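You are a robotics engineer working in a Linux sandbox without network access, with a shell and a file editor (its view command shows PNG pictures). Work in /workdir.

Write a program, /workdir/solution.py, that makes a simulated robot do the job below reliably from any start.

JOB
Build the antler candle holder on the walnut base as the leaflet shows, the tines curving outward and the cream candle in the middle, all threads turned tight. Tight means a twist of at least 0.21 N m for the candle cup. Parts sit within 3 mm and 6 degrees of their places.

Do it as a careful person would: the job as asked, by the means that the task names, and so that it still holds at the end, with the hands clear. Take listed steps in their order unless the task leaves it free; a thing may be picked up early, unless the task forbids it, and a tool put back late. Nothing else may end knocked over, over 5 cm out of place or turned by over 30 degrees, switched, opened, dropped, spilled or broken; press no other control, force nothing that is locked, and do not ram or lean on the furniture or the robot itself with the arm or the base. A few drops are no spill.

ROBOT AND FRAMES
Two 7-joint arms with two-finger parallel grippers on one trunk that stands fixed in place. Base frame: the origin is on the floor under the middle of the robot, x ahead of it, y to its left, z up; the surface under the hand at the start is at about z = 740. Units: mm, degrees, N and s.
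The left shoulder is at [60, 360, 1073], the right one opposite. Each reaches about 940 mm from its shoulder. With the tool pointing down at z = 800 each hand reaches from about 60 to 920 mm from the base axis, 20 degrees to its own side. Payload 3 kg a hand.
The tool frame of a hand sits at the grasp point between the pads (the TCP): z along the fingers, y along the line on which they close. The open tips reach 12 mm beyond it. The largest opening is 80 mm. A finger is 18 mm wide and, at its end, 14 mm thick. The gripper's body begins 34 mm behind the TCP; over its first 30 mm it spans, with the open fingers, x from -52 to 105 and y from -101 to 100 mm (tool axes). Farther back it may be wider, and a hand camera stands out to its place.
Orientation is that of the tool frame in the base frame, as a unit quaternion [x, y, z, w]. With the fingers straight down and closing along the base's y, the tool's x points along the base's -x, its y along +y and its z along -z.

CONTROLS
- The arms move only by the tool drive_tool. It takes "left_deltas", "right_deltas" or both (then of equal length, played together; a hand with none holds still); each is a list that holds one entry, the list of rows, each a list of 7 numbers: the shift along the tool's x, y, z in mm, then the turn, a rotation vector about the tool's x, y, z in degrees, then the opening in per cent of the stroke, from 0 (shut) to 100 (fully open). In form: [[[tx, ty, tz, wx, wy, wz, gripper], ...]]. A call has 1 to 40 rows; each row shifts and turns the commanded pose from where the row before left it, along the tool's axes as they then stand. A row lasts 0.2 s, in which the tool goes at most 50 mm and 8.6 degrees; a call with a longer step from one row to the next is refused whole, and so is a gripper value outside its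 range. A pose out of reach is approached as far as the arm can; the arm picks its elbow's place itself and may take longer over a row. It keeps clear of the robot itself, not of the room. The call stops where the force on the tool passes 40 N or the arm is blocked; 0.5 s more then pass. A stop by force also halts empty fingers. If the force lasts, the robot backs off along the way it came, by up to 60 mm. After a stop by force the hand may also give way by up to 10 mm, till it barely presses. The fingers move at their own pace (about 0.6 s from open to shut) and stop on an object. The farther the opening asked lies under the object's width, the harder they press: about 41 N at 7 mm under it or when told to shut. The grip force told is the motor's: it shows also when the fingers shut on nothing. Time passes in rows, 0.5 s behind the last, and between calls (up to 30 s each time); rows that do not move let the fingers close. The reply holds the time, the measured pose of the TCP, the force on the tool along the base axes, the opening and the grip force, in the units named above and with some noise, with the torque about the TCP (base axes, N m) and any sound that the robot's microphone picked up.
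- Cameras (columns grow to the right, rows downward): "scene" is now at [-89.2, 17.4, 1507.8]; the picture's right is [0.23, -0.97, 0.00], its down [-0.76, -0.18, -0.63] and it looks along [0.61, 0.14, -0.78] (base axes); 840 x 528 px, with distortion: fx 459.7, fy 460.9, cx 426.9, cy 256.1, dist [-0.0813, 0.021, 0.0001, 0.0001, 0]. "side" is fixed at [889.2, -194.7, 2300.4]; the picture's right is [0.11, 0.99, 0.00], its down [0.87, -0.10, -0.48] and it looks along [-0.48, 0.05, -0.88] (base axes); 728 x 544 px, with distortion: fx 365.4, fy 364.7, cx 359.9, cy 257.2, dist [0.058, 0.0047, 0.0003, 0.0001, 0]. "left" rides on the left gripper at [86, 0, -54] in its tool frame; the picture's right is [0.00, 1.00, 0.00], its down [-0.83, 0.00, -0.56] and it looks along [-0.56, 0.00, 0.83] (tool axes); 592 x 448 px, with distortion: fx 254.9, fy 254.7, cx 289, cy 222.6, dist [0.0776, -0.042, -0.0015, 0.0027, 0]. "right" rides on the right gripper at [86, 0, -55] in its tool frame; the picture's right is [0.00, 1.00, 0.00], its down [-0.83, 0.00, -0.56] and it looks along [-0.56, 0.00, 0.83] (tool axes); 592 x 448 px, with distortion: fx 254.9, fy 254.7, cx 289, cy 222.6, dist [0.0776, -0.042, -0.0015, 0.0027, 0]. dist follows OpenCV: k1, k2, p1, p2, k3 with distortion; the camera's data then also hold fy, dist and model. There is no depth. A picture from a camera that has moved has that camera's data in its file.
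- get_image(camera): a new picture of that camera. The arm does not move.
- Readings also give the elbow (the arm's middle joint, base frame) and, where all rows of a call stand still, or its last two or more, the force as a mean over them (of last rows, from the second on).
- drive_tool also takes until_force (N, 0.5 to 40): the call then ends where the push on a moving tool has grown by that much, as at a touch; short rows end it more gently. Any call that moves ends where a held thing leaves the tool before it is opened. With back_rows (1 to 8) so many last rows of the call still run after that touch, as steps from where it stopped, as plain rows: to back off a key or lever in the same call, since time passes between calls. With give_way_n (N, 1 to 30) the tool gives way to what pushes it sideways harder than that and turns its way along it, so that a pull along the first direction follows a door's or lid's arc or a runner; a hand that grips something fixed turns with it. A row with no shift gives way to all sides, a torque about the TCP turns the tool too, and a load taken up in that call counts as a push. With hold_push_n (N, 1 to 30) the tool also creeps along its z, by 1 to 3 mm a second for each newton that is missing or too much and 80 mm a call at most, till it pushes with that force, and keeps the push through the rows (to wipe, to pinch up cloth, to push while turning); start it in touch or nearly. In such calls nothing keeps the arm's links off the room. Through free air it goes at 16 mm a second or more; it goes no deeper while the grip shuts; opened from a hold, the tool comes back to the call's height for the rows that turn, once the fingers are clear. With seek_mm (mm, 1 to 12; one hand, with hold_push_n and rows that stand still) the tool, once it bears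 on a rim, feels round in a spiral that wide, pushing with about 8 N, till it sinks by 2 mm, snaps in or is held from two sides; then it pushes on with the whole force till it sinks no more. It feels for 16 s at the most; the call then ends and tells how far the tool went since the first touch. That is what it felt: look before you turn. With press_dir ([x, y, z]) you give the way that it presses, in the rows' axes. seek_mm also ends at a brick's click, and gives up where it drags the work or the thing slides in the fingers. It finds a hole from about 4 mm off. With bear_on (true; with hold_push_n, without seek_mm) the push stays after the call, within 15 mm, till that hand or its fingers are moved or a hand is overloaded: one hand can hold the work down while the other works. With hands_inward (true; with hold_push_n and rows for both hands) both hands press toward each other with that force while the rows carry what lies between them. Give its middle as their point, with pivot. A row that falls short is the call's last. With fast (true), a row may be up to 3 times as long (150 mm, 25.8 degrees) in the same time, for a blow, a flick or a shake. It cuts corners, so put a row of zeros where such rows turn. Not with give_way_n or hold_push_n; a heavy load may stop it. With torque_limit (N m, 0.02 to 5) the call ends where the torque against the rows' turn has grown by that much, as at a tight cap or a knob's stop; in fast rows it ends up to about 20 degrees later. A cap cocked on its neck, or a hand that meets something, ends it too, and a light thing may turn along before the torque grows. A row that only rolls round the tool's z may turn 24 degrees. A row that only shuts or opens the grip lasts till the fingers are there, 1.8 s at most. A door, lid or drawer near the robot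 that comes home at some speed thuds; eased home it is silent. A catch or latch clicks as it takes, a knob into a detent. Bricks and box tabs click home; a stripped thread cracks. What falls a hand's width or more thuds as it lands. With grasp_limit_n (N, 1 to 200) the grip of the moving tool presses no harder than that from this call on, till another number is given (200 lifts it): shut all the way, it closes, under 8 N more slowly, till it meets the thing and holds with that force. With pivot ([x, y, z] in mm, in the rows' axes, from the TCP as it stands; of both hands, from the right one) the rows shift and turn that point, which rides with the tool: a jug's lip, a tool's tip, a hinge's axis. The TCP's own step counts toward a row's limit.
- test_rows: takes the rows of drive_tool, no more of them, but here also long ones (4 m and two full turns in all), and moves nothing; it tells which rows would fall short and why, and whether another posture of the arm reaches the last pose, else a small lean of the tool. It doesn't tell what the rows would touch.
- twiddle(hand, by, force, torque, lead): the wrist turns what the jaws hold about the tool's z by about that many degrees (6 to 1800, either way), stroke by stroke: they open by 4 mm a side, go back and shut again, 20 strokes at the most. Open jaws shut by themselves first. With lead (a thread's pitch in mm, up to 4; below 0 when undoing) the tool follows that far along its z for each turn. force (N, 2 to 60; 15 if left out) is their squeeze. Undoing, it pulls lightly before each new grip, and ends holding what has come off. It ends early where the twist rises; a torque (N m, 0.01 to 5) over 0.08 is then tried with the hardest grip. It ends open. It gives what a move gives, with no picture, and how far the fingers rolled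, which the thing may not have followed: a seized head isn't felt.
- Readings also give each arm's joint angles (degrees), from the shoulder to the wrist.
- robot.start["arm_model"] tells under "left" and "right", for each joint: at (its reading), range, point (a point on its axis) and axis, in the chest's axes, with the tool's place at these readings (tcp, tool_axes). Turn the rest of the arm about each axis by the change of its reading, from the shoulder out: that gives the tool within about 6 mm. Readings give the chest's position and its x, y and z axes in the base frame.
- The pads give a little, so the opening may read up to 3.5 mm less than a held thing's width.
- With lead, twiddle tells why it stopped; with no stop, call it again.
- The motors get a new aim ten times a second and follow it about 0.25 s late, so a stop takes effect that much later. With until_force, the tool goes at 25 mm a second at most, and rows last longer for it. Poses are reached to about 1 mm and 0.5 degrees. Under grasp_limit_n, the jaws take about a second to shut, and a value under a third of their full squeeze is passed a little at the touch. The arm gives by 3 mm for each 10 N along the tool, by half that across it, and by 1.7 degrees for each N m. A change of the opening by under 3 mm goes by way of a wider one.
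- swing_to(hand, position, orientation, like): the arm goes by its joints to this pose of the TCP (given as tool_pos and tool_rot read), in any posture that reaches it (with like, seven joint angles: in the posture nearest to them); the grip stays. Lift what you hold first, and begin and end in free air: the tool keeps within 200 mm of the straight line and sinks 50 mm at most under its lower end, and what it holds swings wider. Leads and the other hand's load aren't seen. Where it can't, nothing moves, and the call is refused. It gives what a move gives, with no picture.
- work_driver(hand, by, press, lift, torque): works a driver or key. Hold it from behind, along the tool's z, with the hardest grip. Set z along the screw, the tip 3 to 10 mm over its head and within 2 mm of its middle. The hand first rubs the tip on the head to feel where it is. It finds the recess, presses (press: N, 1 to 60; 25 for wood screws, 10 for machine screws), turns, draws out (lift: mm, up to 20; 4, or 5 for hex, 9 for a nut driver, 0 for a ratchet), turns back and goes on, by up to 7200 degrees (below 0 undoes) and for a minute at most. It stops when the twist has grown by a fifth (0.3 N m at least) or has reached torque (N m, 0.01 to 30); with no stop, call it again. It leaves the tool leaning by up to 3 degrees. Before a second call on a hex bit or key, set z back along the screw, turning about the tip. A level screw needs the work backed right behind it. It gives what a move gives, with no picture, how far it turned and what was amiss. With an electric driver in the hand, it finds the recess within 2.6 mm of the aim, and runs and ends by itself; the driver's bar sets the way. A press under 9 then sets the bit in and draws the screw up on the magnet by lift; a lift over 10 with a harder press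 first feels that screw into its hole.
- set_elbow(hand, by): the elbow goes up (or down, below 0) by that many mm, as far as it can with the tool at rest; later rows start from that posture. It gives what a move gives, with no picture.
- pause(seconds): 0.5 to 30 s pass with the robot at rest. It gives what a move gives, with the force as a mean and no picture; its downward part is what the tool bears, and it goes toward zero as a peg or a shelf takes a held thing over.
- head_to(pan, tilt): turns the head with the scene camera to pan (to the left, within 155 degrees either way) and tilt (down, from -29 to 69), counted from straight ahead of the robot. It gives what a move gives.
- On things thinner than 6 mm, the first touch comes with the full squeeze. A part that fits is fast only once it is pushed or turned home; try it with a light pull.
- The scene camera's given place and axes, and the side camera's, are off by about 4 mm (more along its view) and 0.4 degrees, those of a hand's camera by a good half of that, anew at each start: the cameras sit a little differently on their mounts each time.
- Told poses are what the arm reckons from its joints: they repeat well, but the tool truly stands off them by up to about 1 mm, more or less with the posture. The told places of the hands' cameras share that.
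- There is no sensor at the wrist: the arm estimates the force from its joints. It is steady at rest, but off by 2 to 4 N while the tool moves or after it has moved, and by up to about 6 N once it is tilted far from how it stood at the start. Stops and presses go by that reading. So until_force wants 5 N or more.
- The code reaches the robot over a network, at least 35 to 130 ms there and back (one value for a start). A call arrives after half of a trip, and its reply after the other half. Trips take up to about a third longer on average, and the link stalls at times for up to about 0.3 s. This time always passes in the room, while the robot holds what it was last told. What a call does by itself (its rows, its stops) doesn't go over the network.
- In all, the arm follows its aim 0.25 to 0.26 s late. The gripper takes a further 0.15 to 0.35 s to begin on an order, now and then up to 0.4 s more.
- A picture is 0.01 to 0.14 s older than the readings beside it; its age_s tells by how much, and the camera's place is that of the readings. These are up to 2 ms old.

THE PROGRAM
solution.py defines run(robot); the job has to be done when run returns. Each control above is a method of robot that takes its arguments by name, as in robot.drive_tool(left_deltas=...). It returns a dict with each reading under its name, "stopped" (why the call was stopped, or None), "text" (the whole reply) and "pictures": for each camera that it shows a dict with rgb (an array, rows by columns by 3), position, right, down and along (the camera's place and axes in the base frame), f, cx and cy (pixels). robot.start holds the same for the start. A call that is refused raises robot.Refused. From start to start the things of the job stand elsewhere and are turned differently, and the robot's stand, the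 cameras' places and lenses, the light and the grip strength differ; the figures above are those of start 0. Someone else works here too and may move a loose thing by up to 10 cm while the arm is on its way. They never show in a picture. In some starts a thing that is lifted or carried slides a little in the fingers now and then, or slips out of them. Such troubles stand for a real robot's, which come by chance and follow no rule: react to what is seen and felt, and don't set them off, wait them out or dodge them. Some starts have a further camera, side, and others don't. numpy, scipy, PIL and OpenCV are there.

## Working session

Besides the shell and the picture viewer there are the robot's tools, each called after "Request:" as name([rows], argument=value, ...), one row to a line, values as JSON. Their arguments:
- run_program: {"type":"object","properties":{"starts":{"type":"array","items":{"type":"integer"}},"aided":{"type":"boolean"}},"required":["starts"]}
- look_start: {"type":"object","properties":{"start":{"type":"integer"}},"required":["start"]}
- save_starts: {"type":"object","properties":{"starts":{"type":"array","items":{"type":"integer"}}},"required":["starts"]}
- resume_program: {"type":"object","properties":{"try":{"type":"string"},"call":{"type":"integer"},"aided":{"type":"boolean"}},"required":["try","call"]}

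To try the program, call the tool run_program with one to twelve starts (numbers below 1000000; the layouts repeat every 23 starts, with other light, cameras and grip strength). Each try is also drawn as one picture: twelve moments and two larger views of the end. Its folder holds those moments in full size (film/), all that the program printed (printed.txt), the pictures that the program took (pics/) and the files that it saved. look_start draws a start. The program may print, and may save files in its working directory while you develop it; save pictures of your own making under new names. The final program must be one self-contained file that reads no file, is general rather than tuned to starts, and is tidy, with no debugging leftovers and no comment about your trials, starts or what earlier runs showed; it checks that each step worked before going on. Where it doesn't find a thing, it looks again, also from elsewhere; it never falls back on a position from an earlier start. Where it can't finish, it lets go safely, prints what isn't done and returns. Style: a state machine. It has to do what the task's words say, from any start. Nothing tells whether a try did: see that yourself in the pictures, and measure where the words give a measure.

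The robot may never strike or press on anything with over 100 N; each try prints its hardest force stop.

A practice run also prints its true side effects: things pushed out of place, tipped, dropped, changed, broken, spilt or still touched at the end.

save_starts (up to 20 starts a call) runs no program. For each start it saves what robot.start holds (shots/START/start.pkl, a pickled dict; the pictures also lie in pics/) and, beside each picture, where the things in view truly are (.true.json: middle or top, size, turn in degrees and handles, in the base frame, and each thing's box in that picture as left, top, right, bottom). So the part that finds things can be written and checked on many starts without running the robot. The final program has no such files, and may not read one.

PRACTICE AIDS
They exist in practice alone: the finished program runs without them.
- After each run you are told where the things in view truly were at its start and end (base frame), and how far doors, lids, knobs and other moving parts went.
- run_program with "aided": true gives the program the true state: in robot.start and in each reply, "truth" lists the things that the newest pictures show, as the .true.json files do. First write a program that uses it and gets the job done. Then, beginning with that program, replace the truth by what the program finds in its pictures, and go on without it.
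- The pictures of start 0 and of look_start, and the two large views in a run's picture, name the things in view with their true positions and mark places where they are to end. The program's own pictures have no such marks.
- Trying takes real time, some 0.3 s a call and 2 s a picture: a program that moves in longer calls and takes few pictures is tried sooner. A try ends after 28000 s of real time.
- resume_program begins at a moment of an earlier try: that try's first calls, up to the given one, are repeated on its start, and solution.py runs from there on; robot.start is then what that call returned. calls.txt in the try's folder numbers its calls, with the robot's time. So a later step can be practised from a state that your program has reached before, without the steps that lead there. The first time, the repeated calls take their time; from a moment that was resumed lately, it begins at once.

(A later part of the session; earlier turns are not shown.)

```bash
cd /workdir; ls; ls dev dev/src; wc -l dev/src/*; cat dev/mk.sh; cat dev/src/a_head* dev/src/b_shapes*
```

```text
dev
pics
runs
shots
solution.py
start0
v
dev:
ba.py
chk.py
chk2.py
core.py
core0.py
e1.py
e2.py
e3.py
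e4.py
e5.py
e6.py
ed.py
geo.py
m1.py
m2.py
m3.py
m4.py
m5.py
m6.py
m7.py
m8.py
m9.py
mk.sh
mont.py
replay.py
src
t_far.py
t_survey.py
tap.py
why.py
xlib.py

dev/src:
a_head.py
b_shapes.py
c_vision.py
d_arm.py
e_world.py
f_plan.py
g_job.py
  116 dev/src/a_head.py
  120 dev/src/b_shapes.py
  281 dev/src/c_vision.py
  331 dev/src/d_arm.py
  167 dev/src/e_world.py
  204 dev/src/f_plan.py
  470 dev/src/g_job.py
 1689 total
#!/bin/bash
cd /workdir; cat dev/src/*.py > solution.py
if [ $# -gt 0 ]; then cat dev/tap.py >> solution.py; for f in "$@"; do cat dev/t_$f.py >> solution.py; done; fi
python -c "import ast;ast.parse(open('solution.py').read())" && wc -l solution.py
"""Builds the antler candle holder on the walnut base, in the leaflet's order.

The left arm assembles. The right arm brings parts that are out of the left arm's reach and
hands it the tines, which lie flat and have to be stood up. Everything is found with the two
hand cameras by fitting simple models of the parts to the pictures. The state machine is the
class Job at the end of the file.

Units are mm, degrees and N. A pose is a 4 x 4 matrix.
"""
import enum
import functools
import itertools
from dataclasses import dataclass

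import cv2
import numpy as np
from numpy.linalg import inv, norm
from scipy import ndimage
from scipy.spatial import ConvexHull, cKDTree
from scipy.spatial.transform import Rotation

# ----------------------------------------------------------------------------- geometry

X, Y, Z = np.eye(3)
TABLE = 740.0


def shift(offset):
    pose = np.eye(4)
    pose[:3, 3] = offset
    return pose


def turn(vector):
    """The pose that turns about a vector by as many degrees as the vector is long."""
    pose = np.eye(4)
    pose[:3, :3] = cv2.Rodrigues(np.radians(np.asarray(vector, float)))[0]
    return pose


def turn_of(pose):
    return Rotation.from_matrix(pose[:3, :3]).as_rotvec(degrees=True)


def unit(vector):
    return vector / np.sqrt((vector * vector).sum(-1, keepdims=True) + 1e-18)


def angle(a, b):
    return np.degrees(np.arctan2(norm(np.cross(a, b)), np.dot(a, b)))


def heading(vector):
    return np.degrees(np.arctan2(vector[1], vector[0]))


def wrap(degrees):
    return (degrees + 180) % 360 - 180


def tip_over(a, b):
    """The shortest turn that takes direction a to direction b."""
    axis = np.cross(a, b)
    return turn(angle(a, b) * (unit(axis) if norm(axis) > 1e-9 else X))


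def about(point, turning):
    """The same turn, made about a point."""
    return shift(point) @ turning @ shift(-np.asarray(point))


def apply(pose, points):
    return np.asarray(points) @ pose[:3, :3].T + pose[:3, 3]


def origin(pose):
    return pose[:3, 3].copy()


def ring(radius, z, count=24):
    a = np.linspace(0, 2 * np.pi, count, endpoint=False)
    return np.c_[radius * np.cos(a), radius * np.sin(a), np.full(count, float(z))]


def lathe(*profile):
    """Corners of a convex round body from its (radius, height) pairs."""
    return np.vstack([ring(radius, z) for radius, z in profile])


def board(length, width, *profile):
    """Corners of a rounded board; the profile is that of its corners, widest first."""
    half = np.array([length, width, 0]) / 2 - profile[0][0] * (X + Y)
    return np.vstack([lathe(*profile) + half * (a, b, 0) for a in (-1, 1) for b in (-1, 1)])


def box(xs, ys, zs):
    return np.array(list(itertools.product(xs, ys, zs)), float)


def grid(xs, ys, z):
    """Points of a level grid, as an array of rows by columns by 3."""
    return np.stack([*np.meshgrid(xs, ys, indexing="ij"), np.full((len(xs), len(ys)), z)], -1)


def skin(corners, spacing=4.0):
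    """Points spread over the surface of a convex body."""
    points = []
    for a, b, c in corners[ConvexHull(corners).simplices]:
        steps = np.linspace(0, 1, int(max(norm(b - a), norm(c - a)) / spacing * 1.5) + 2)
        u, v = (g.reshape(-1, 1) for g in np.meshgrid(steps, steps))
        points.append((a + u * (b - a) + v * (c - a))[(u + v).ravel() < 1.001])
    points = np.vstack(points)
    return points[np.unique(np.round(points / spacing), axis=0, return_index=True)[1]]


DOWN = turn(180 * Y)


# ----------------------------------------------------------------------------- the parts

class Kind:
    """The shape of a kind of part, with z along its axis as it is mounted.

    pieces are convex bodies as (colour, corners). marks are circles that face up and are darker
    inside, as (centre, radius). heart is a point well inside, width what the jaws read on it.
    """

    def __init__(self, name, pieces, heart, marks=(), width=0.0, spacing=4.0):
        self.name, self.pieces, self.marks, self.width = name, pieces, marks, width
        self.heart = np.array(heart, float)
        self.colour = pieces[0][0]
        self.corners = np.vstack([corners for _, corners in pieces])
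        self.cloud = np.vstack([skin(corners, spacing) for _, corners in pieces])
        self.faces = [ConvexHull(corners).equations for _, corners in pieces]
        self.height = self.corners[:, 2].max()
        self.radius = norm(self.corners - self.heart, axis=1).max()


STUDS = np.array([(-100, 0, 87), (100, 0, 87), (0, 0, 113.0)])
HOLES = box((-50, 50), (-27, 27), (40,))
PEG_LENGTH = 18.0
# Along the tine from its shoulder to its tip: outward, up, radius.
TINE_LINE = np.array([(0, 0, 9.0), (0.6, 12, 8.8), (2.2, 24, 8.1), (5.4, 36, 7.3), (10.1, 47, 6.3),
                      (16.6, 57, 5.0), (24.2, 66, 3.4), (30.9, 73.4, 1.6)])


def tine_section(height):
    """The pose of the tine's cross-section at a height over its shoulder, and its radius."""
    out, up, radius = TINE_LINE.T
    slope = np.interp(height, up, np.r_[0, np.gradient(out, up)[1:]])
    centre = np.interp(height, up, out) * X + height * Z
    thickness = np.interp(height, up, radius) if height >= 0 else 4.8
    return shift(centre) @ turn(np.degrees(np.arctan(slope)) * Y), thickness


def tine_pieces():
    rings = [apply(pose, ring(r, 0, 16)) for pose, r in map(tine_section, TINE_LINE[:, 1])]
    body = [("bone", np.vstack(pair)) for pair in zip(rings, rings[1:])]
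    return body + [("bone", lathe((3.9, -PEG_LENGTH), (4.8, 1 - PEG_LENGTH), (4.8, 0)))]


def candle(name, colour):
    return Kind(name, [(colour, lathe((10, 0), (10.8, 1), (10.8, 67), (7.5, 73), (2, 77)))],
                heart=45 * Z, width=21.3)


BASE = Kind("base",
            [("wood", board(290, 95, (30, 0), (30, 36), (26, 40)))]
            + [("brass", lathe((3.9, 40), (3.9, top - 1), (3, top)) + x * X) for x, _, top in STUDS],
            heart=(20, 0, 38), marks=[(hole, 5.0) for hole in HOLES])
RACK = Kind("rack", [("wood", board(216, 116, (3, 0), (3, 26)))], heart=24 * Z)
CROWN = Kind("crown", [("bone", lathe((18, 0), (23, 10), (16.5, 26)))], heart=15 * Z,
             marks=[(26 * Z, 4.4), (26 * Z, 9.6)], width=44)
SLEEVE = Kind("sleeve", [("bone", lathe((15, 0), (15, 34)))], heart=20 * Z,
              marks=[(34 * Z, 4.4), (34 * Z, 9.2)], width=29.7)
PAN = Kind("pan", [("brass", lathe((21, 0), (24.5, 3), (28, 10.5)))], heart=(12, 0, 5),
           marks=[(1.5 * Z, 4.2)], width=54.5)
CUP = Kind("cup", [("brass", lathe((14, 11), (14, 30))), ("brass", lathe((15, 30), (15, 32))),
                   ("brass", lathe((9.5, 0), (9.5, 11)))],
           heart=21 * Z, marks=[(32 * Z, 11.8)], width=29)
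TINE = Kind("tine", tine_pieces(), heart=(2.9, 0, 24))
RED, CREAM = candle("red candle", "red"), candle("cream candle", "cream")


@dataclass(eq=False)
class Thing:
    """A part at a pose. What is below the height sunk, along its own axis, is in a hole."""

    kind: Kind
    pose: np.ndarray
    sunk: float = -np.inf

    @property
    def heart(self):
        return apply(self.pose, self.kind.heart)

    @property
    def axis(self):
        return self.pose[:3, 2]

    @property
    def cloud(self):
        return apply(self.pose, self.kind.cloud)

    @property
    def pieces(self):
        return [apply(self.pose, corners) for _, corners in self.kind.pieces]

    def moved(self, motion):
        return Thing(self.kind, motion @ self.pose, self.sunk)

    def pieces_before(self, point, eye):
        """The pieces that can come between the eye and what lies round a point."""
        own_point, own_eye = apply(inv(self.pose), [point, eye])
        for corners, faces in zip(self.pieces, self.kind.faces):
            facing = faces[np.argmax(faces @ np.r_[own_point, 1]), :3]
            if corners[:, 2].min() > point[2] or facing @ (own_eye - own_point) < 0:
                yield corners

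    def overlap(self, other):
        """The share of this thing that coincides with the other."""
        if norm(self.heart - other.heart) > 200:
            return 0.0
        return np.mean(cKDTree(other.cloud).query(self.cloud[::3])[0] < 5)


def laid(kind, tilt, yaws, floor=TABLE, sunk=-np.inf):
    """A part resting on a floor with its heart over the origin, at each of several yaws."""
    things = [Thing(kind, turn(yaw * Z) @ tilt, sunk) for yaw in yaws]
    return [t.moved(shift(np.r_[-t.heart[:2], floor - apply(t.pose, kind.corners)[:, 2].min()]))
            for t in things]


def tine_lying(side):
    """How a tine lies on either side, with its tip down on the table."""
    return turn(13 * Y) @ turn(90 * side * X)
```

```bash
cd /workdir; cat dev/src/c_vision* 
```

```text
# ----------------------------------------------------------------------------- pictures

CAMERA_MOUNT = np.array([[0, -0.8267, -0.5627, 85.65], [1, 0, 0, 0],
                         [0, -0.5627, 0.8267, -54.7], [0, 0, 0, 1]])
FINGER = [np.vstack([box((-9, 9), (0, 14.2), (-7, 8.4)), box((-4, 4), (0, 14.2), (12,))]),
          np.vstack([box((-9, 9), (8, 15.5), (-7,)), box((-9, 9), (17, 26.5), (-23,))]),
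          box((-10, 10), (12, 26.5), (-34, -23))]
PALM = box((-18, 18), (-100, 100), (-40, -35))
# Edges of a finger that its camera sees: two ends and the way to the brighter side.
FINGER_EDGES = [((9, 9.2, -5), (9, 9.2, 1), Y), ((9, 9.2, 1), (9, 9.2, 6.5), Y),
                ((9, 14.2, -5), (9, 14.2, 6.5), -Y),
                ((9, 1, 8.4), (9, 7.5, 8.4), Z), ((-9, 1.5, -6.2), (-9, 7, -6.2), -Z)]
# Ranges of log(R/G) and log(B/G), counted from the colour of the table.
COLOURS = {"table": ((-0.2, 0.07), (-0.25, 0.1)), "bone": ((0.1, 0.32), (-0.48, 0.13)),
           "cream": ((0.1, 0.26), (-0.2, 0.1)), "wood": ((0.24, 0.6), (-0.42, 0.12)),
           "brass": ((0.12, 2.0), (-4, -0.45)), "red": ((0.6, 4), (-0.42, 0.5))}
EDGE_WEIGHTS = np.array([3.0, 1.0, 0.7])


class View:
    """A picture without lens distortion, with its camera's pose (x right, y down, z ahead)."""

    def __init__(self, picture):
        self.pose = np.eye(4)
        self.pose[:3] = np.stack([picture[k] for k in ("right", "down", "along", "position")], 1)
        self.lens = np.array([[picture["f"], 0, picture["cx"]],
                              [0, picture.get("fy", picture["f"]), picture["cy"]], [0, 0, 1.0]])
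        rgb = np.asarray(picture["rgb"], np.float32)
        maps = cv2.initUndistortRectifyMap(self.lens, np.array(picture.get("dist", [0.0] * 5)),
                                           None, self.lens, rgb.shape[1::-1], cv2.CV_32FC1)
        self.rgb = cv2.remap(rgb, *maps, cv2.INTER_CUBIC, borderMode=cv2.BORDER_REPLICATE)
        self.open = cv2.remap(np.ones(rgb.shape[:2], np.uint8), *maps, cv2.INTER_NEAREST)
        red, green, blue = np.log(cv2.GaussianBlur(self.rgb, (0, 0), 0.7).clip(0) + 4).T
        self.tone = np.ascontiguousarray(np.array([red - green, blue - green, green]).T)
        self.colours = {}
        self.tool = self.opening = None

    def project(self, points):
        seen = apply(inv(self.pose), points)
        return (seen / np.maximum(seen[..., 2:], 1.0)) @ self.lens[:2].T

    @staticmethod
    def read(image, pixels):
        """The image's values at any array of pixels; nought outside it."""
        flat = np.clip(pixels, -99, 9999).reshape(-1, 2).astype(np.float32)
        rows = np.pad(flat, ((0, 512 - len(flat) % 512), (0, 0))).reshape(-1, 512, 2)
        values = cv2.remap(image, rows, None, cv2.INTER_LINEAR).reshape(-1, *image.shape[2:])
        return values[:len(flat)].reshape(pixels.shape[:-1] + image.shape[2:])

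    def colour(self, name):
        """How well each pixel matches a colour, from 0 to 1."""
        if name not in self.colours:
            (a0, a1), (b0, b1) = COLOURS[name]
            a, b = self.tone[..., 0], self.tone[..., 1]
            inside = np.minimum.reduce([a - a0, a1 - a, (b - b0) / 2, (b1 - b) / 2])
            self.colours[name] = np.clip(0.5 + inside / 0.06, 0, 1)
        return self.colours[name]

    def bare_table(self):
        """The mask of the open table, without the patches that are seen through hollow things."""
        untinted = cv2.GaussianBlur(self.tone[..., 0] + self.tone[..., 1] / 2, (0, 0), 1.0) < 0.095
        labels, _ = ndimage.label((self.colour("table") * self.open > 0.6) & untinted)
        return ((labels > 0) & (np.bincount(labels.ravel())[labels] > 1800)).astype(np.uint8)

    def shows_table(self, points):
        return self.read(self.bare_table, self.project(points)) > 0

    def open_past(self, pieces):
        """The mask of the pixels that these convex bodies do not cover."""
        covered = np.zeros_like(self.open)
        for corners in pieces:
            hull = cv2.convexHull(np.clip(self.project(corners), -9999, 9999).astype(np.float32))
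            cv2.fillConvexPoly(covered, np.round(hull).astype(np.int32), 1)
        return self.open & ~cv2.dilate(covered, np.ones((5, 5), np.uint8))

    def open_to(self, point, things):
        """The mask of the pixels not covered by those things that are nearer than a point."""
        eye = origin(self.pose)
        return self.open_past([piece for thing in things
                               if norm(thing.heart - point) < 200 + thing.kind.radius
                               for piece in thing.pieces_before(point, eye)])


def hand_pieces(opening):
    return [PALM] + [(piece + opening / 2 * Y) * (1, side, 1) for piece in FINGER for side in (1, -1)]


def mount_error(views, opening):
    """How far a hand's camera sits off its nominal mount, judged by where it sees the fingers."""
    view, light = views[0], np.mean([v.rgb.mean(2) for v in views], 0)
    light = cv2.GaussianBlur(np.sqrt(light.clip(0)), (0, 0), 0.7)
    points, brighter = [], []
    for (a, b, way), side in itertools.product(FINGER_EDGES, (1, -1)):
        points.extend((np.linspace(a, b, 6) + opening / 2 * Y) * (1, side, 1))
        brighter.extend([way * (1, side, 1)] * 6)
    tool = view.pose @ inv(CAMERA_MOUNT)
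    best = np.zeros(3)
    for step, count, across in ((0.8, 12, 0.9), (0.25, 6, 0.5), (0.06, 6, 0.5)):
        tries = best + box(*[step * np.arange(-count, count + 1)] * 3)
        bright, dark = (view.read(light, view.project(apply(
            tool, np.add(points, np.multiply(brighter, s)) - tries[:, None]))) for s in (across, -across))
        best = tries[np.argmax((bright - dark).mean(1))]
    return best


# ----------------------------------------------------------------------------- fitting

def outline(thing, view, step=2.5):
    """Points on a thing's silhouette: yields (colour, points, outward normals in the picture)."""
    hulls = []
    for (colour, _), corners in zip(thing.kind.pieces, thing.pieces):
        pixels = view.project(corners)
        order = cv2.convexHull(pixels.astype(np.float32), returnPoints=False).ravel()
        order = np.r_[order, order[0]]
        sides = np.diff(pixels[order], axis=0)
        normals = unit(sides)[:, ::-1] * (1, -1)
        hulls.append((colour, corners[order], np.r_[0, np.cumsum(norm(sides, axis=1))], normals,
                      np.sum(normals * pixels[order[1:]], 1)))
    for colour, corners, way, normals, _ in hulls:
        count = int(np.clip(way[-1] / step, 4, 150))
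        at = np.interp((np.arange(count) + 0.5) / count * way[-1], way, np.arange(len(way)))
        side = np.minimum(at.astype(int), len(normals) - 1)
        points = corners[side] + (at - side)[:, None] * (corners[side + 1] - corners[side])
        beyond = view.project(points) + 0.7 * normals[side]
        free = np.all([(beyond @ n.T > d).any(1) for c, _, _, n, d in hulls if c == colour], 0)
        free &= (points - origin(thing.pose)) @ thing.axis > thing.sunk
        yield colour, points[free], normals[side][free]


def mark_lines(thing, view):
    """Points on the marks that face the camera, in the form that outline gives."""
    for centre, radius in thing.kind.marks:
        if unit(origin(view.pose) - apply(thing.pose, centre)) @ thing.axis > 0.25:
            points = apply(thing.pose, ring(radius, 0) + centre)
            pixels = view.project(points)
            along = unit(np.roll(pixels, -1, 0) - np.roll(pixels, 1, 0))
            yield "mark", points, along[:, ::-1] * (-1, 1)


def find_edges(thing, view, mask, reach):
    """For each visible point of the model's lines, how far off the edge is in the picture.

    Returns the points, their normals, the offsets in pixels, how clear each edge is (0 to 1) and
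    which of the points are on marks.
    """
    steps = np.arange(-reach - 2, reach + 2.01, 0.5)
    at = steps[4:-4]
    found = []
    for colour, points, normals in itertools.chain(outline(thing, view), mark_lines(thing, view)):
        line = view.project(points)[:, None] + steps[:, None] * normals[:, None]
        seen = view.read(mask, line[:, abs(steps) <= 1.5]).all(1)
        line = line[seen]
        tone = view.read(view.tone, line)
        change = tone[:, 6:-2] - tone[:, 2:-6]
        if colour == "mark":
            light = np.exp(tone[..., 2] + tone[..., 0])
            strength = 2 * (light[:, 6:-2] - light[:, 2:-6]).clip(0) / light.mean(1, keepdims=True)
        else:
            match = view.read(view.colour(colour), line)
            strength = (norm(change * EDGE_WEIGHTS, axis=2) * (0.2 + 0.8 * match[:, :-8])
                        * (1 - 0.75 * match[:, 8:]))
        peak = np.argmax(strength * (1 - 0.4 * (at / reach) ** 2), 1)
        top = strength[np.arange(len(peak)), peak]
        crest = (strength - 0.6 * top[:, None]).clip(0) * (abs(at - at[peak, None]) < 1.6) + 1e-9
        found.append((points[seen], normals[seen], crest @ at / crest.sum(1), np.minimum(top / 0.3, 1),
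                      np.full(len(top), colour == "mark")))
    return [np.concatenate(column) for column in zip(*found)]


def fit(thing, views, leeway, others=(), frame=None, reach=5.0, slack=1.5):
    """Moves a thing till its lines lie on the edges in the views; returns the share that do.

    leeway is how far it may plausibly be off along and about the axes of frame (the base's axes
    at its heart if left out). Views after the first may each be off by slack pixels or so.
    """
    frame = shift(thing.heart) if frame is None else frame
    rest = inv(frame) @ thing.pose
    masks = [view.open_to(thing.heart, [o for o in others if o is not thing]) for view in views]
    stiffness = 1 / np.maximum(np.r_[leeway, 0, 0, [slack] * (2 * len(views) - 2)], 1e-3) ** 2
    moved = np.zeros(len(stiffness))
    for span in (reach, reach, max(3.0, reach // 2), 3.0, 2.0, 2.0, 2.0):
        system, pull = np.diag(stiffness), -stiffness * moved
        agreed, marks = [], []
        centre = origin(frame) + frame[:3, :3] @ moved[:3]
        for i, (view, mask) in enumerate(zip(views, masks)):
            slip = slice(6 + 2 * i, 8 + 2 * i)
            view.lens[:2, 2] += moved[slip]
            points, normals, offsets, clear, on_mark = find_edges(thing, view, mask, span)
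            view.lens[:2, 2] -= moved[slip]
            pixels = view.project(points)
            slope = np.stack([np.sum((view.project(points + 0.1 * axis) - pixels) * normals, 1)
                              for axis in frame[:3, :3].T], 1) * 10
            rows = np.zeros((len(points), len(moved)))
            rows[:, :3], rows[:, slip] = slope, normals
            rows[:, 3:6] = np.radians(np.cross((points - centre) @ frame[:3, :3], slope))
            weight = clear / (1 + (offsets / (0.4 * span)) ** 2) ** 2
            system += rows.T * weight @ rows
            pull += rows.T @ (weight * offsets)
            agreed.extend((abs(offsets) < np.maximum(1.0, 0.7 * norm(slope, axis=1))) * clear)
            marks.extend(on_mark)
        moved += np.linalg.solve(system, pull)
        thing.pose = frame @ shift(moved[:3]) @ turn(moved[3:6]) @ rest
    share = sum(agreed) / max(len(agreed), 20)
    return min(share, np.mean(agreed, where=marks) + 0.2) if sum(marks) >= 20 else share


def likeness(thing, views, masks, offsets=np.zeros((1, 3))):
    """For each offset, how well the colours bear out a thing's silhouette and how much is in view."""
    total = count = shown = 0
    for view, mask in zip(views, masks):
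        lines = [line[1:] for line in outline(thing, view, 4.0) if line[0] == thing.kind.colour]
        points, normals = (np.concatenate(column) for column in zip(*lines))
        slide = view.project(thing.heart + offsets) - view.project(thing.heart)
        pixels = view.project(points) + slide[:, None]
        scale = view.lens[0, 0] / apply(inv(view.pose), thing.heart)[2]
        margin = normals * max(2.0, 2.5 * scale, 0.05 * (thing.kind.radius - 30) * scale)
        inner, outer = pixels - margin, pixels + 1.4 * margin
        own, table = view.colour(thing.kind.colour), view.colour("table")
        seen = view.read(mask, inner) * view.read(mask, outer)
        score = view.read(own, inner) * (1 - 0.8 * view.read(own, outer)) - view.read(table, inner)
        total, count, shown = total + (seen * score).sum(1), count + seen.sum(1), max(shown, len(points))
    return total / np.maximum(count, 0.5 * shown + 1), count / (shown + 1)


def locate(thing, views, leeway, others, radius=9.0):
    """Finds a thing again near where it was; returns the confidence, from 0 to 1."""
    masks = [view.open_to(thing.heart, others) for view in views]
    steps = np.arange(-radius, radius + 0.1, 1.5)
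    offsets = box(steps, steps, (0,))
    scores, _ = likeness(thing, views, masks, offsets)
    thing.pose = shift(offsets[np.argmax(scores - 0.01 * norm(offsets, axis=1))]) @ thing.pose
    return (fit(thing, views, leeway, others) + likeness(thing, views, masks)[0][0]) / 2


def best_views(point, views, others, count=4):
    """The nearest views in which a point is not hidden."""
    showing = (view for view in sorted(views, key=lambda v: norm(origin(v.pose) - point))
               if view.read(view.open, view.project(point))
               and view.read(view.open_to(point, others), view.project(point)))
    return list(itertools.islice(showing, count))


def search(rests, views, places, allowed, others, leeway):
    """Looks for a part in any of its resting poses at the allowed places of a grid.

    Returns (confidence, thing) for each likely spot, the best first.
    """
    kind = rests[0].kind
    hearts = places * (1, 1, 0) + rests[0].heart[2] * Z
    seen, own, table = np.sum([[view.read(view.open * share, pixels) for share in
                                (np.float32(1), view.colour(kind.colour), view.colour("table"))]
                               for view in views for pixels in [view.project(hearts)]], 0)
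    seeds = allowed & (own > 0.4 * seen) & (table < 0.25 * seen)
    if kind.colour == "wood":
        seeds = (ndimage.uniform_filter(seeds * 1.0, 33) > 0.4) & ndimage.minimum_filter(table < 0.4 * seen, 27)
    labels, count = ndimage.label(ndimage.uniform_filter(seeds * 1.0, 3) > 0.7)
    found = []
    for label in range(1, count + 1):
        spots = hearts[labels == label]
        centre = spots[np.argmin(norm(spots - spots.mean(0), axis=1))]
        near = best_views(centre, views, others)
        if len(spots) < 3 or not near:
            continue
        masks = [view.open_to(centre, others) for view in near]
        offsets = spots - centre
        if len(spots) > 400:
            offsets = np.unique(np.round(offsets / 6), axis=0) * 6
        guesses = []
        for rest in rests:
            thing = rest.moved(shift(centre * (1, 1, 0)))
            scores, _ = likeness(thing, near[:3], masks, offsets)
            guesses.append((scores.max(), thing.moved(shift(offsets[scores.argmax()]))))
        guesses.sort(key=lambda guess: -guess[0])
        for score, thing in guesses[:8 if kind is TINE else 2]:
            if score > max(0.2, 0.6 * guesses[0][0]):
                edges = fit(thing, near, leeway, others)
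                found.append(((edges + likeness(thing, near, masks)[0][0]) / 2, thing))
    return sorted(found, key=lambda find: -find[0])
```

```bash
cd /workdir; cat dev/src/d_arm* 
```

```text
# ----------------------------------------------------------------------------- the arms

OPEN = 80.0
UPPER_ARM, FOREARM, FOREARM_KINK = 326.6, 392.8, 12.1
WRIST_BACK, WRIST_ASIDE = 207.0, 88.0
LIMB_RADII = np.array([48, 50, 50, 52, 55, 60, 50, 70])
# Boxes round the hand in the tool frame. A finger's are counted from its pad.
BODY_BOXES = np.array([[(-21, -88, -70), (21, 88, -34)], [(-16, -100, -70), (16, 100, -41)],
                       [(-32, -102, -105), (32, 102, -70)], [(-52, -18, -82), (-21, 18, -46)],
                       [(70, -14, -83), (95, 14, -46)], [(95, -14, -83), (109, 14, -60)],
                       [(21, -8, -95), (70, 8, -62)], [(0, -75, -150), (75, 75, -105)],
                       [(-45, -45, -160), (45, 45, -105)]], float)
FINGER_BOXES = np.array([[(-9, 0, -7), (9, 14, 8.5)], [(-4, 0, 8.5), (4, 14, 12)],
                         [(-9, 8, -15), (9, 21, -7)], [(-10, 12, -34), (10, 26.5, -15)]], float)


class Setback(Exception):
    """A step did not go as planned."""


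def hand_boxes(opening):
    finger = FINGER_BOXES + opening / 2 * Y
    return np.vstack([finger, np.sort(finger * (1, -1, 1), 1), BODY_BOXES])


@functools.cache
def hand_corners(opening):
    return np.vstack([box(*corners.T) for corners in hand_boxes(opening)])


def gap_to(boxes, pose, points, most=20.0):
    """The distance from boxes that ride on a pose to the nearest of the points, up to most."""
    own = apply(inv(pose), points)
    own = own[own[:, 2] < boxes[:, 1, 2].max() + most]
    own = own[((own > boxes[:, 0].min(0) - most) & (own < boxes[:, 1].max(0) + most)).all(1)]
    for low, high in boxes:
        near = own[own[:, 2] < high[2] + most]
        most = norm(near - near.clip(low, high), axis=1).min(initial=most)
    return most


@functools.cache
def hand_cloud(opening):
    return np.vstack([skin(box(*corners.T), 8.0) for corners in hand_boxes(opening)])


def table_tone(views):
    """The colour of the table: the greenest one that is common in these views."""
    places = grid(np.arange(300, 800, 8.0), np.arange(-300, 500, 8.0), TABLE)
    tones = np.vstack([view.read(view.tone, pixels)[view.read(view.open, pixels) > 0, :2]
                       for view in views for pixels in [view.project(places)]])
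    tone = np.median(tones[tones[:, 0] <= np.percentile(tones[:, 0], 30)], 0)
    for _ in range(5):
        tone = np.median(tones[norm(tones - tone, axis=1) < 0.08], 0)
    return tone


def drive(rows, **options):
    """Plays rows, given for each arm, together; returns why the robot stopped early, if it did."""
    length = max(map(len, rows.values()))
    rows = {arm: own + [arm.row()] * (length - len(own)) for arm, own in rows.items()}
    for first in range(0, length, 40):
        deltas = {arm.name + "_deltas": [own[first:first + 40]] for arm, own in rows.items()}
        reading = next(iter(rows)).robot.drive_tool(**deltas, **options)
        for arm in rows:
            arm.reading = reading
        if reading["stopped"]:
            return reading["stopped"]
    return None


def go_together(paths):
    """Takes each arm through its list of poses in free air."""
    stopped = drive({arm: arm.rows_through(path) for arm, path in paths.items()})
    arrived = [arm.note_arrival(path[-1]) for arm, path in paths.items()]
    for arm in paths:
        arm.check_hold()
    if stopped or not all(arrived):
        raise Setback(stopped or "an arm fell short of its goal")


class Arm:
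    """One arm with its gripper and its camera."""

    def __init__(self, robot, name):
        self.robot, self.name, self.reading = robot, name, robot.start
        model = robot.start["arm_model"][name]
        self.shoulder = np.add(robot.start["chest position"], model["point"][1])
        self.roll_sign = np.sign(np.dot(model["axis"][6], model["tool_axes"][2]))
        self.roll_range = np.sort(self.roll_sign * np.array(model["range"][6]))
        self.aim = self.pose
        self.opening = OPEN
        self.held = None
        self.held_width = 0.0
        self.camera_offsets = []
        self.mount, self.table_tone = CAMERA_MOUNT, np.zeros(2)

    @property
    def pose(self):
        pose = shift(self.reading[self.name + "_tool_pos"])
        pose[:3, :3] = Rotation.from_quat(self.reading[self.name + "_tool_rot"]).as_matrix()
        return pose

    @property
    def width(self):
        return self.reading[self.name + "_gripper_width"]

    @property
    def roll(self):
        return self.roll_sign * self.reading[self.name + "_joint angles"][6]

    @property
    def load(self):
        """The held part in the base frame; held has it in the tool frame."""
        return self.held.moved(self.pose)

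    def posture(self, pose):
        """Estimates the arm's stretch, its wrist's bend and roll, and the centres of LIMB_RADII."""
        axis, ahead = pose[:3, 2], unit(origin(pose) - self.shoulder)
        leftward = unit(np.cross(Z, ahead))
        upward, inward = np.cross(axis, leftward), -np.sign(self.shoulder[1])
        knuckle = origin(pose) - WRIST_BACK * axis
        for _ in range(3):
            rise = ahead @ upward
            aside = ahead + (np.hypot(rise, 0.38) - rise) * upward + 0.11 * inward * leftward
            aside = unit(aside - (aside @ axis) * axis)
            wrist = knuckle - WRIST_ASIDE * aside
            stretch, out = norm(wrist - self.shoulder), unit(wrist - self.shoulder)
            cosine = (stretch ** 2 + FOREARM ** 2 - UPPER_ARM ** 2) / (2 * stretch * FOREARM)
            dip = np.arccos(min(cosine, 1)) + np.radians(FOREARM_KINK)
            ahead = np.cos(dip) * out - np.sin(dip) * unit(Z - out[2] * out)
        roll, middle = -heading(-aside @ pose[:3, :3]), self.roll_range.mean()
        plate = wrist + 75 * inward * np.cross(aside, axis)
        limbs = np.array([knuckle + 40 * axis, knuckle, knuckle - 38 * axis, (wrist + knuckle) / 2,
                          wrist, plate, plate - 100 * ahead, wrist - 220 * ahead])
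        return stretch, heading((ahead @ axis, ahead @ aside)), middle + wrap(roll - middle), limbs

    def strain(self, pose):
        """How awkward a pose is for the arm: nought if easy, infinite if out of reach."""
        stretch, bend, roll, _ = self.posture(pose)
        spare_roll = min(roll - self.roll_range[0], self.roll_range[1] - roll)
        if not (240 < stretch < 715 and -10 < bend < 150 and spare_roll > 18):
            return np.inf
        return 0.15 * max(0, stretch - 665) + 0.1 * max(0, 20 - bend) + 0.15 * max(0, 45 - spare_roll)

    def between(self, start, goal, step=45.0, step_angle=8.3):
        """Poses that ease from one to the other, rolling the way round that the wrist allows."""
        way = origin(goal) - origin(start)
        swing = tip_over(start[:3, 2], goal[:3, 2])
        change = self.posture(goal)[3] - self.posture(start)[3]
        roll = change + wrap(turn_of(inv(swing @ start) @ goal)[2] - change)
        rows = max(norm(way) / step, np.hypot(roll, norm(turn_of(swing))) / step_angle)
        count = int(np.ceil(rows)) + (3 if rows > 0.1 else 1)
        from_end = np.minimum(np.arange(count), np.arange(count)[::-1]) + 0.5
        pace = np.sin(np.minimum(from_end / 3, 1) * np.pi / 2) ** 2
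        return [shift(s * way) @ about(origin(start), turn(s * turn_of(swing))) @ start @ turn(s * roll * Z)
                for s in np.cumsum(pace) / pace.sum()]

    def row(self, step=np.eye(4)):
        return [float(v) for v in (*origin(step), *turn_of(step), 100 * self.opening / OPEN)]

    def rows_through(self, path):
        poses = [self.aim]
        for goal in path:
            poses += self.between(poses[-1], goal)
        return [self.row(inv(a) @ b) for a, b in zip(poses, poses[1:])]

    def note_arrival(self, goal):
        """Keeps track of the commanded pose; tells whether the tool got to the goal."""
        miss = inv(goal) @ self.pose
        off = max(norm(origin(miss)), 1.5 * norm(turn_of(miss)))
        share = 1.0 if off > 1.8 else 0.3
        self.aim = goal @ shift(share * origin(miss)) @ turn(share * turn_of(miss))
        return off < 6

    def check_hold(self):
        if self.held and self.width < 0.5 * self.held_width:
            name, self.held = self.held.kind.name, None
            raise Setback(f"the {name} slipped out of the fingers")

    def go(self, *path):
        go_together({self: path})

    def settle(self, goal):
        """Goes to a pose and then takes out what is left of the error."""
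        self.go(goal)
        miss = origin(goal) - origin(self.pose)
        if norm(miss[:2]) > 0.45:
            self.go(shift(0.6 * miss) @ self.aim)

    def feel(self, way, force=7.0, pace=4.0):
        """Moves slowly along a vector till it meets something; returns how far it fell short."""
        count = int(np.ceil(norm(way) / pace))
        step = shift(way @ self.aim[:3, :3] / count)
        touched = drive({self: [self.row(step)] * count}, until_force=force)
        gone = (origin(self.pose) - origin(self.aim)) @ unit(way)
        self.aim = shift(gone * unit(way) if touched else way) @ self.aim
        self.check_hold()
        return norm(way) - gone

    def press(self, force):
        """Pushes along the tool with a force, which stays on after it."""
        drive({self: [self.row()] * 3}, hold_push_n=force)
        self.aim = self.pose

    def roll_by(self, degrees, lead=0.0, pace=24.0, **options):
        """Rolls about the tool's axis, going along it by lead for each full turn."""
        count = int(np.ceil(abs(degrees) / pace))
        step = shift(lead * degrees / 360 / count * Z) @ turn(0.9999 * degrees / count * Z)
        drive({self: [self.row(step)] * count}, **options)
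        self.aim = self.pose

    def jaws(self, opening, **options):
        self.opening = opening
        drive({self: [self.row()]}, **options)

    def grip(self, thing, least, most):
        """Shuts the jaws on a thing, which is held if the opening comes to lie in a range."""
        self.jaws(0.0, grasp_limit_n=200)
        if not least < self.width < most:
            raise Setback(f"the jaws shut to {self.width:.0f} mm, not on the {thing.kind.name}")
        self.held, self.held_width = Thing(thing.kind, inv(self.pose) @ thing.pose), self.width

    def let_go(self, opening):
        self.held = None
        self.jaws(opening)

    def snapshot(self):
        """A picture of the hand's camera, with the pose of the tool that it was taken at."""
        view = View(self.robot.get_image(camera=self.name)["pictures"][self.name])
        tool = view.pose @ inv(CAMERA_MOUNT)
        self.camera_offsets.append(origin(tool) - origin(self.pose))
        view.tool = shift(-np.median(self.camera_offsets, 0)) @ tool
        view.opening = self.width
        return view

    def calibrate(self, snapshots):
        """Learns where the camera sits and how it sees the table from snapshots with open jaws."""
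        self.mount = shift(mount_error(snapshots, OPEN)) @ CAMERA_MOUNT
        self.table_tone = table_tone(snapshots)

    def develop(self, view):
        """Applies the calibration to a snapshot and masks the fingers."""
        view.pose = view.tool @ self.mount
        view.tone[..., :2] -= self.table_tone
        pieces = hand_pieces(view.opening)
        if self.held:
            pieces = [np.maximum(piece, (2, -np.inf, -np.inf)) for piece in pieces]
        view.open = view.open_past([apply(view.tool, piece) for piece in pieces])
        return view

    def look(self):
        return self.develop(self.snapshot())


class Obstacles:
    """What one arm has to keep clear of: points, the table and the walls at its left and back."""

    def __init__(self, arm, points, back, side):
        self.arm, self.points, self.walls = arm, points, np.array([back, side])
        self.tree = cKDTree(points, balanced_tree=False)

    def gap(self, pose, opening, carrying=False):
        """The room left round the hand and forearm at a pose, up to 20 mm."""
        corners = apply(pose, hand_corners(round(opening)))
        if corners[:, 2].min() < TABLE + 0.9 or corners[-8 * len(BODY_BOXES):, 2].min() < TABLE + 3:
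            return 0.0
        limbs = self.arm.posture(pose)[3]
        limb_room = np.minimum((self.walls - limbs[:, :2]).min(1),
                               self.tree.query(limbs, distance_upper_bound=95)[0])
        gap = min((self.walls - corners[:, :2]).min(), (limb_room - LIMB_RADII).min(), 20.0)
        if gap <= 0:
            return 0.0
        boxes = hand_boxes(opening)
        if carrying and self.arm.held:
            cloud = self.arm.held.cloud
            boxes = np.vstack([boxes, [[cloud.min(0), cloud.max(0)]]])
            corners = np.vstack([corners, apply(pose, cloud)])
        near = self.points
        for axis in (2, 1, 0):
            low, high = corners[:, axis].min() - gap, corners[:, axis].max() + gap
            near = near[(near[:, axis] > low) & (near[:, axis] < high)]
        return gap_to(boxes, pose, near, gap)

    def cost(self, stations):
        """The cost of passing through stations, each a pose and an opening; infinite if it can't."""
        strain, gap = 0.0, 12.0
        for pose, opening in stations:
            strain = max(strain, self.arm.strain(pose))
            if strain == np.inf or (gap := min(gap, self.gap(pose, opening))) < 1.5:
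                return np.inf
        return strain + 0.12 * (12 - gap) ** 2

    def route(self, goal):
        """The lowest free path from where the arm is to a goal: out, across and in."""
        arm, start = self.arm, self.arm.aim
        room = min(12.0, *(self.gap(pose, arm.opening, True) - 1 for pose in (start, goal)))
        backs = [0 * X, -70 * Y, -80 * X, -120 * Y, -110 * X - 70 * Y, -170 * X, -200 * X - 90 * Y]
        level = max(start[2, 3], goal[2, 3])

        def free(a, b, least):
            return all(arm.strain(pose) < np.inf and self.gap(pose, arm.opening, True) >= least
                       for pose in arm.between(a, b, 25.0, 12.0)[1:-1])

        def doors(pose, height):
            tries = (shift(back + (height - pose[2, 3]) * Z) @ pose for back in backs)
            return [door for door in tries if free(pose, door, room)][:4]

        if free(start, goal, max(room, 4.0)):
            return [goal]
        for height in level + np.array([0, 30, 60, 100, 140, 190, 250]):
            for out, into in itertools.product(doors(start, height), doors(goal, height)):
                if free(out, into, 12.0):
                    return [door for door, end in ((out, start), (into, goal))
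                            if not np.allclose(door, end)] + [goal]
        raise Setback(f"the {arm.name} arm has no free way")


def cheapest(options, extra, patience=80):
    """Of (cost, option) pairs, one that costs little with extra(option) added, and that cost."""
    best, least = None, np.inf
    for cost, option in sorted(options, key=lambda pair: pair[0]):
        patience -= best is not None
        if cost + 1 >= least or (patience < 0 and cost + 6 >= least):
            break
        total = cost + extra(option)
        if total < least:
            best, least = option, total
    return best, least
```

```bash
cd /workdir; cat dev/src/e_world* 
```

```text
# ----------------------------------------------------------------------------- the table

KIT = {BASE: 1, RACK: 1, RED: 2, CREAM: 1, PAN: 3, CUP: 3, SLEEVE: 3, CROWN: 1, TINE: 4}
CELL = 2.5
WALL_GAP = 12.0
LEAFLET_LEAN, LEAFLET_HEIGHT = 155.0, 270.0
CANDLE_DEPTH = 21.0
UPRIGHT = np.eye(4)
FLAT_LEEWAY, TINE_LEEWAY = (4, 4, 0.4, 0, 0, 5), (4, 4, 3, 6, 6, 10)


def usual_rests(kind):
    """The ways a part is mostly found: (poses, leeway, the kind it is on or None for the table)."""
    rack_top = TABLE + RACK.height
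    if kind is TINE:
        yield ([t for side in (1, -1) for t in laid(TINE, tine_lying(side), range(0, 360, 15))],
               TINE_LEEWAY, None)
        yield laid(TINE, UPRIGHT, range(0, 360, 15), rack_top - PEG_LENGTH, 0), (3, 3, 3, 2, 2, 10), RACK
        return
    if kind in (RED, CREAM):
        yield laid(kind, UPRIGHT, [0], rack_top - CANDLE_DEPTH, CANDLE_DEPTH), FLAT_LEEWAY, RACK
    yield laid(kind, UPRIGHT, range(0, 180, 4) if kind in (BASE, RACK) else [0]), FLAT_LEEWAY, None


def odd_rests(kind):
    """The ways a part is found when it has fallen or leans on something."""
    if kind is TINE:
        tilts = [turn(pitch * X) @ tine_lying(side) for pitch in (-40, -20, 0, 20, 40) for side in (1, -1)]
        rests = [rest for tilt in tilts for rest in laid(TINE, tilt, range(0, 360, 20))]
        for height in (8, 20, 32):
            yield ([rest.moved(shift((TABLE + height - rest.heart[2]) * Z)) for rest in rests],
                   (6, 6, 8, 25, 25, 15), None)


def leaflet(front, back, sides):
    """A leaflet on its stand, as a wedge."""
    corners = np.vstack([box((front, back), sides, (0, 8)),
                         box((front + LEAFLET_LEAN, back), sides, (LEAFLET_HEIGHT,))])
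    return Thing(Kind("leaflet", [("paper", corners)], corners.mean(0), spacing=7.0), shift(TABLE * Z))


def height_cloud(places, heights):
    """Points on the top and the flanks of a height map."""
    lowest_beside = ndimage.minimum_filter(heights, 3)
    layers = [places[heights > 0] + np.outer(heights[heights > 0], Z)]
    for level in np.arange(6, heights.max(), 8.0):
        layers.append(places[(heights > level + 6) & (lowest_beside < level - 5)] + level * Z)
    return np.vstack(layers)


class World:
    """What is known of the table and of everything on it."""

    def __init__(self):
        self.standing = []
        self.built = []
        self.leaflets = []
        self.clutter = np.zeros((0, 3))
        self.places = self.green = self.usable = None
        self.back = self.edge = 0.0

    def of_kind(self, kind):
        return [thing for thing in self.standing if thing.kind is kind]

    @property
    def base(self):
        if not self.of_kind(BASE):
            raise Setback("the base is not to be seen")
        return self.of_kind(BASE)[0]

    @property
    def things(self):
        """Everything in the base frame; built holds the mounted parts in the walnut base's."""
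        mounted = [part.moved(base.pose) for base in self.of_kind(BASE) for part in self.built]
        return self.standing + mounted + self.leaflets

    def besides(self, thing):
        return [other for other in self.things if other is not thing]

    def missing(self, kind, held=()):
        return KIT[kind] - sum(thing.kind is kind for thing in (*self.standing, *self.built, *held))

    def chart(self, views):
        """Finds the table's limits and the leaflets that lean at its back."""
        places = grid(np.arange(220, 1180, CELL), np.arange(-620, 900, CELL), TABLE)
        green = np.any([view.shows_table(places) for view in views], 0)
        x, y = places[..., 0], places[..., 1]
        self.edge = y[0, green[x[:, 0] < 800].mean(0) > 0.25].max()
        near, self.back = x[green.sum(1) > 30, 0][[0, -1]]
        on_table = (x > near) & (x < self.back - 10) & (y < self.edge + 8)
        self.places, self.green, self.usable = places, green, on_table
        broad = cv2.morphologyEx((~green & (y < self.edge)).astype(np.uint8), cv2.MORPH_OPEN,
                                 np.ones((61, 61), np.uint8)) > 0
        fronts = np.where(broad | (x > self.back - 80), 0, x).max(0)
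        labels, count = ndimage.label(fronts < self.back - 120)
        self.leaflets = [leaflet(np.percentile(fronts[span], 70) - 5, self.back, y[0, span][[0, -1]] + (-4, 4))
                         for span in (labels == label for label in range(1, count + 1))]

    def footprint(self, things, margin):
        """The cells of the table under these things and within a margin of them."""
        under = np.zeros(self.green.shape, np.uint8)
        for piece in (piece for thing in things for piece in thing.pieces):
            cells = np.round((piece - self.places[0, 0])[:, 1::-1] / CELL).astype(np.int32)
            cv2.fillConvexPoly(under, cv2.convexHull(cells), 1)
        return cv2.distanceTransform(1 - under, cv2.DIST_L2, 3) <= margin / CELL

    def forget_moved(self, views, held=()):
        """Drops the things that the views show to be gone from their places, and returns them."""
        gone = []
        for thing in self.standing:
            others = self.besides(thing) + list(held)
            near = [view for view in best_views(thing.heart, views, others)
                    if norm(origin(view.pose) - thing.heart) < 2 * (view.pose[2, 3] - TABLE)]
            if near:
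                score, shown = likeness(thing, near, [view.open_to(thing.heart, others) for view in near],
                                        box((-3, 0, 3), (-3, 0, 3), (0,)))
                if shown.min() > 0.5 and score.max() < 0.2:
                    gone.append(thing)
        self.standing = [thing for thing in self.standing if thing not in gone]
        return gone

    def find_missing(self, views, ways=usual_rests, kinds=KIT, held=(), sure=0.62, near=None):
        """Searches the views for the parts of the kit whose place is not known."""
        for kind in kinds:
            for rests, leeway, support in ways(kind):
                if self.missing(kind, held) <= 0:
                    break
                allowed = self.footprint(self.of_kind(support), 0) if support else self.usable
                allowed = allowed & ~self.footprint([t for t in self.things if t.kind is not support], 0)
                if near is not None:
                    allowed &= norm((self.places - near)[..., :2], axis=2) < 90
                for confidence, thing in search(rests, views, self.places, allowed,
                                                self.things + list(held), leeway):
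                    if (confidence > sure and self.missing(kind, held) > 0
                            and all(thing.overlap(other) < 0.45 for other in self.things)):
                        self.standing.append(thing)

    def map_clutter(self, views):
        """Takes whatever else hides the table for an obstacle, as tall as the views allow."""
        strange = self.usable & ~self.green & ~self.footprint(self.things, 8)
        strange = ndimage.binary_opening(ndimage.binary_fill_holes(strange), iterations=2)
        pieces = [piece for thing in self.things if thing not in self.leaflets for piece in thing.pieces]
        known = [view.open - view.open_past(pieces) for view in views]
        heights = np.zeros(strange.shape)
        labels, count = ndimage.label(strange)
        breadth = 2 * CELL * ndimage.distance_transform_edt(strange)
        for blob in (labels == label for label in range(1, count + 1)):
            column, height = self.places[blob], 0.0
            while len(column) and height < 3 * breadth[blob].max() and breadth[blob].max() < 90:
                height += 10
                for view, mask in zip(views, known):
                    raised = column + height * Z
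                    column = column[~view.shows_table(raised) & (view.read(mask, view.project(raised)) == 0)]
            heights[ndimage.binary_dilation(blob, iterations=2)] = height + 10 if height else LEAFLET_HEIGHT
        self.clutter = height_cloud(self.places[::3, ::3], heights[::3, ::3])

    def cloud(self, without=None):
        return np.vstack([self.clutter] + [thing.cloud for thing in self.besides(without)])

    def free_spots(self, room):
        """Places on the open table that have this much room all round, and the room they have."""
        spots = self.places[::8, ::8]
        spots = spots[ndimage.binary_erosion(self.usable[::8, ::8], iterations=4)]
        distance = cKDTree(self.cloud()[:, :2]).query(spots[:, :2])[0]
        return list(zip(spots[distance > room], distance[distance > room]))
```

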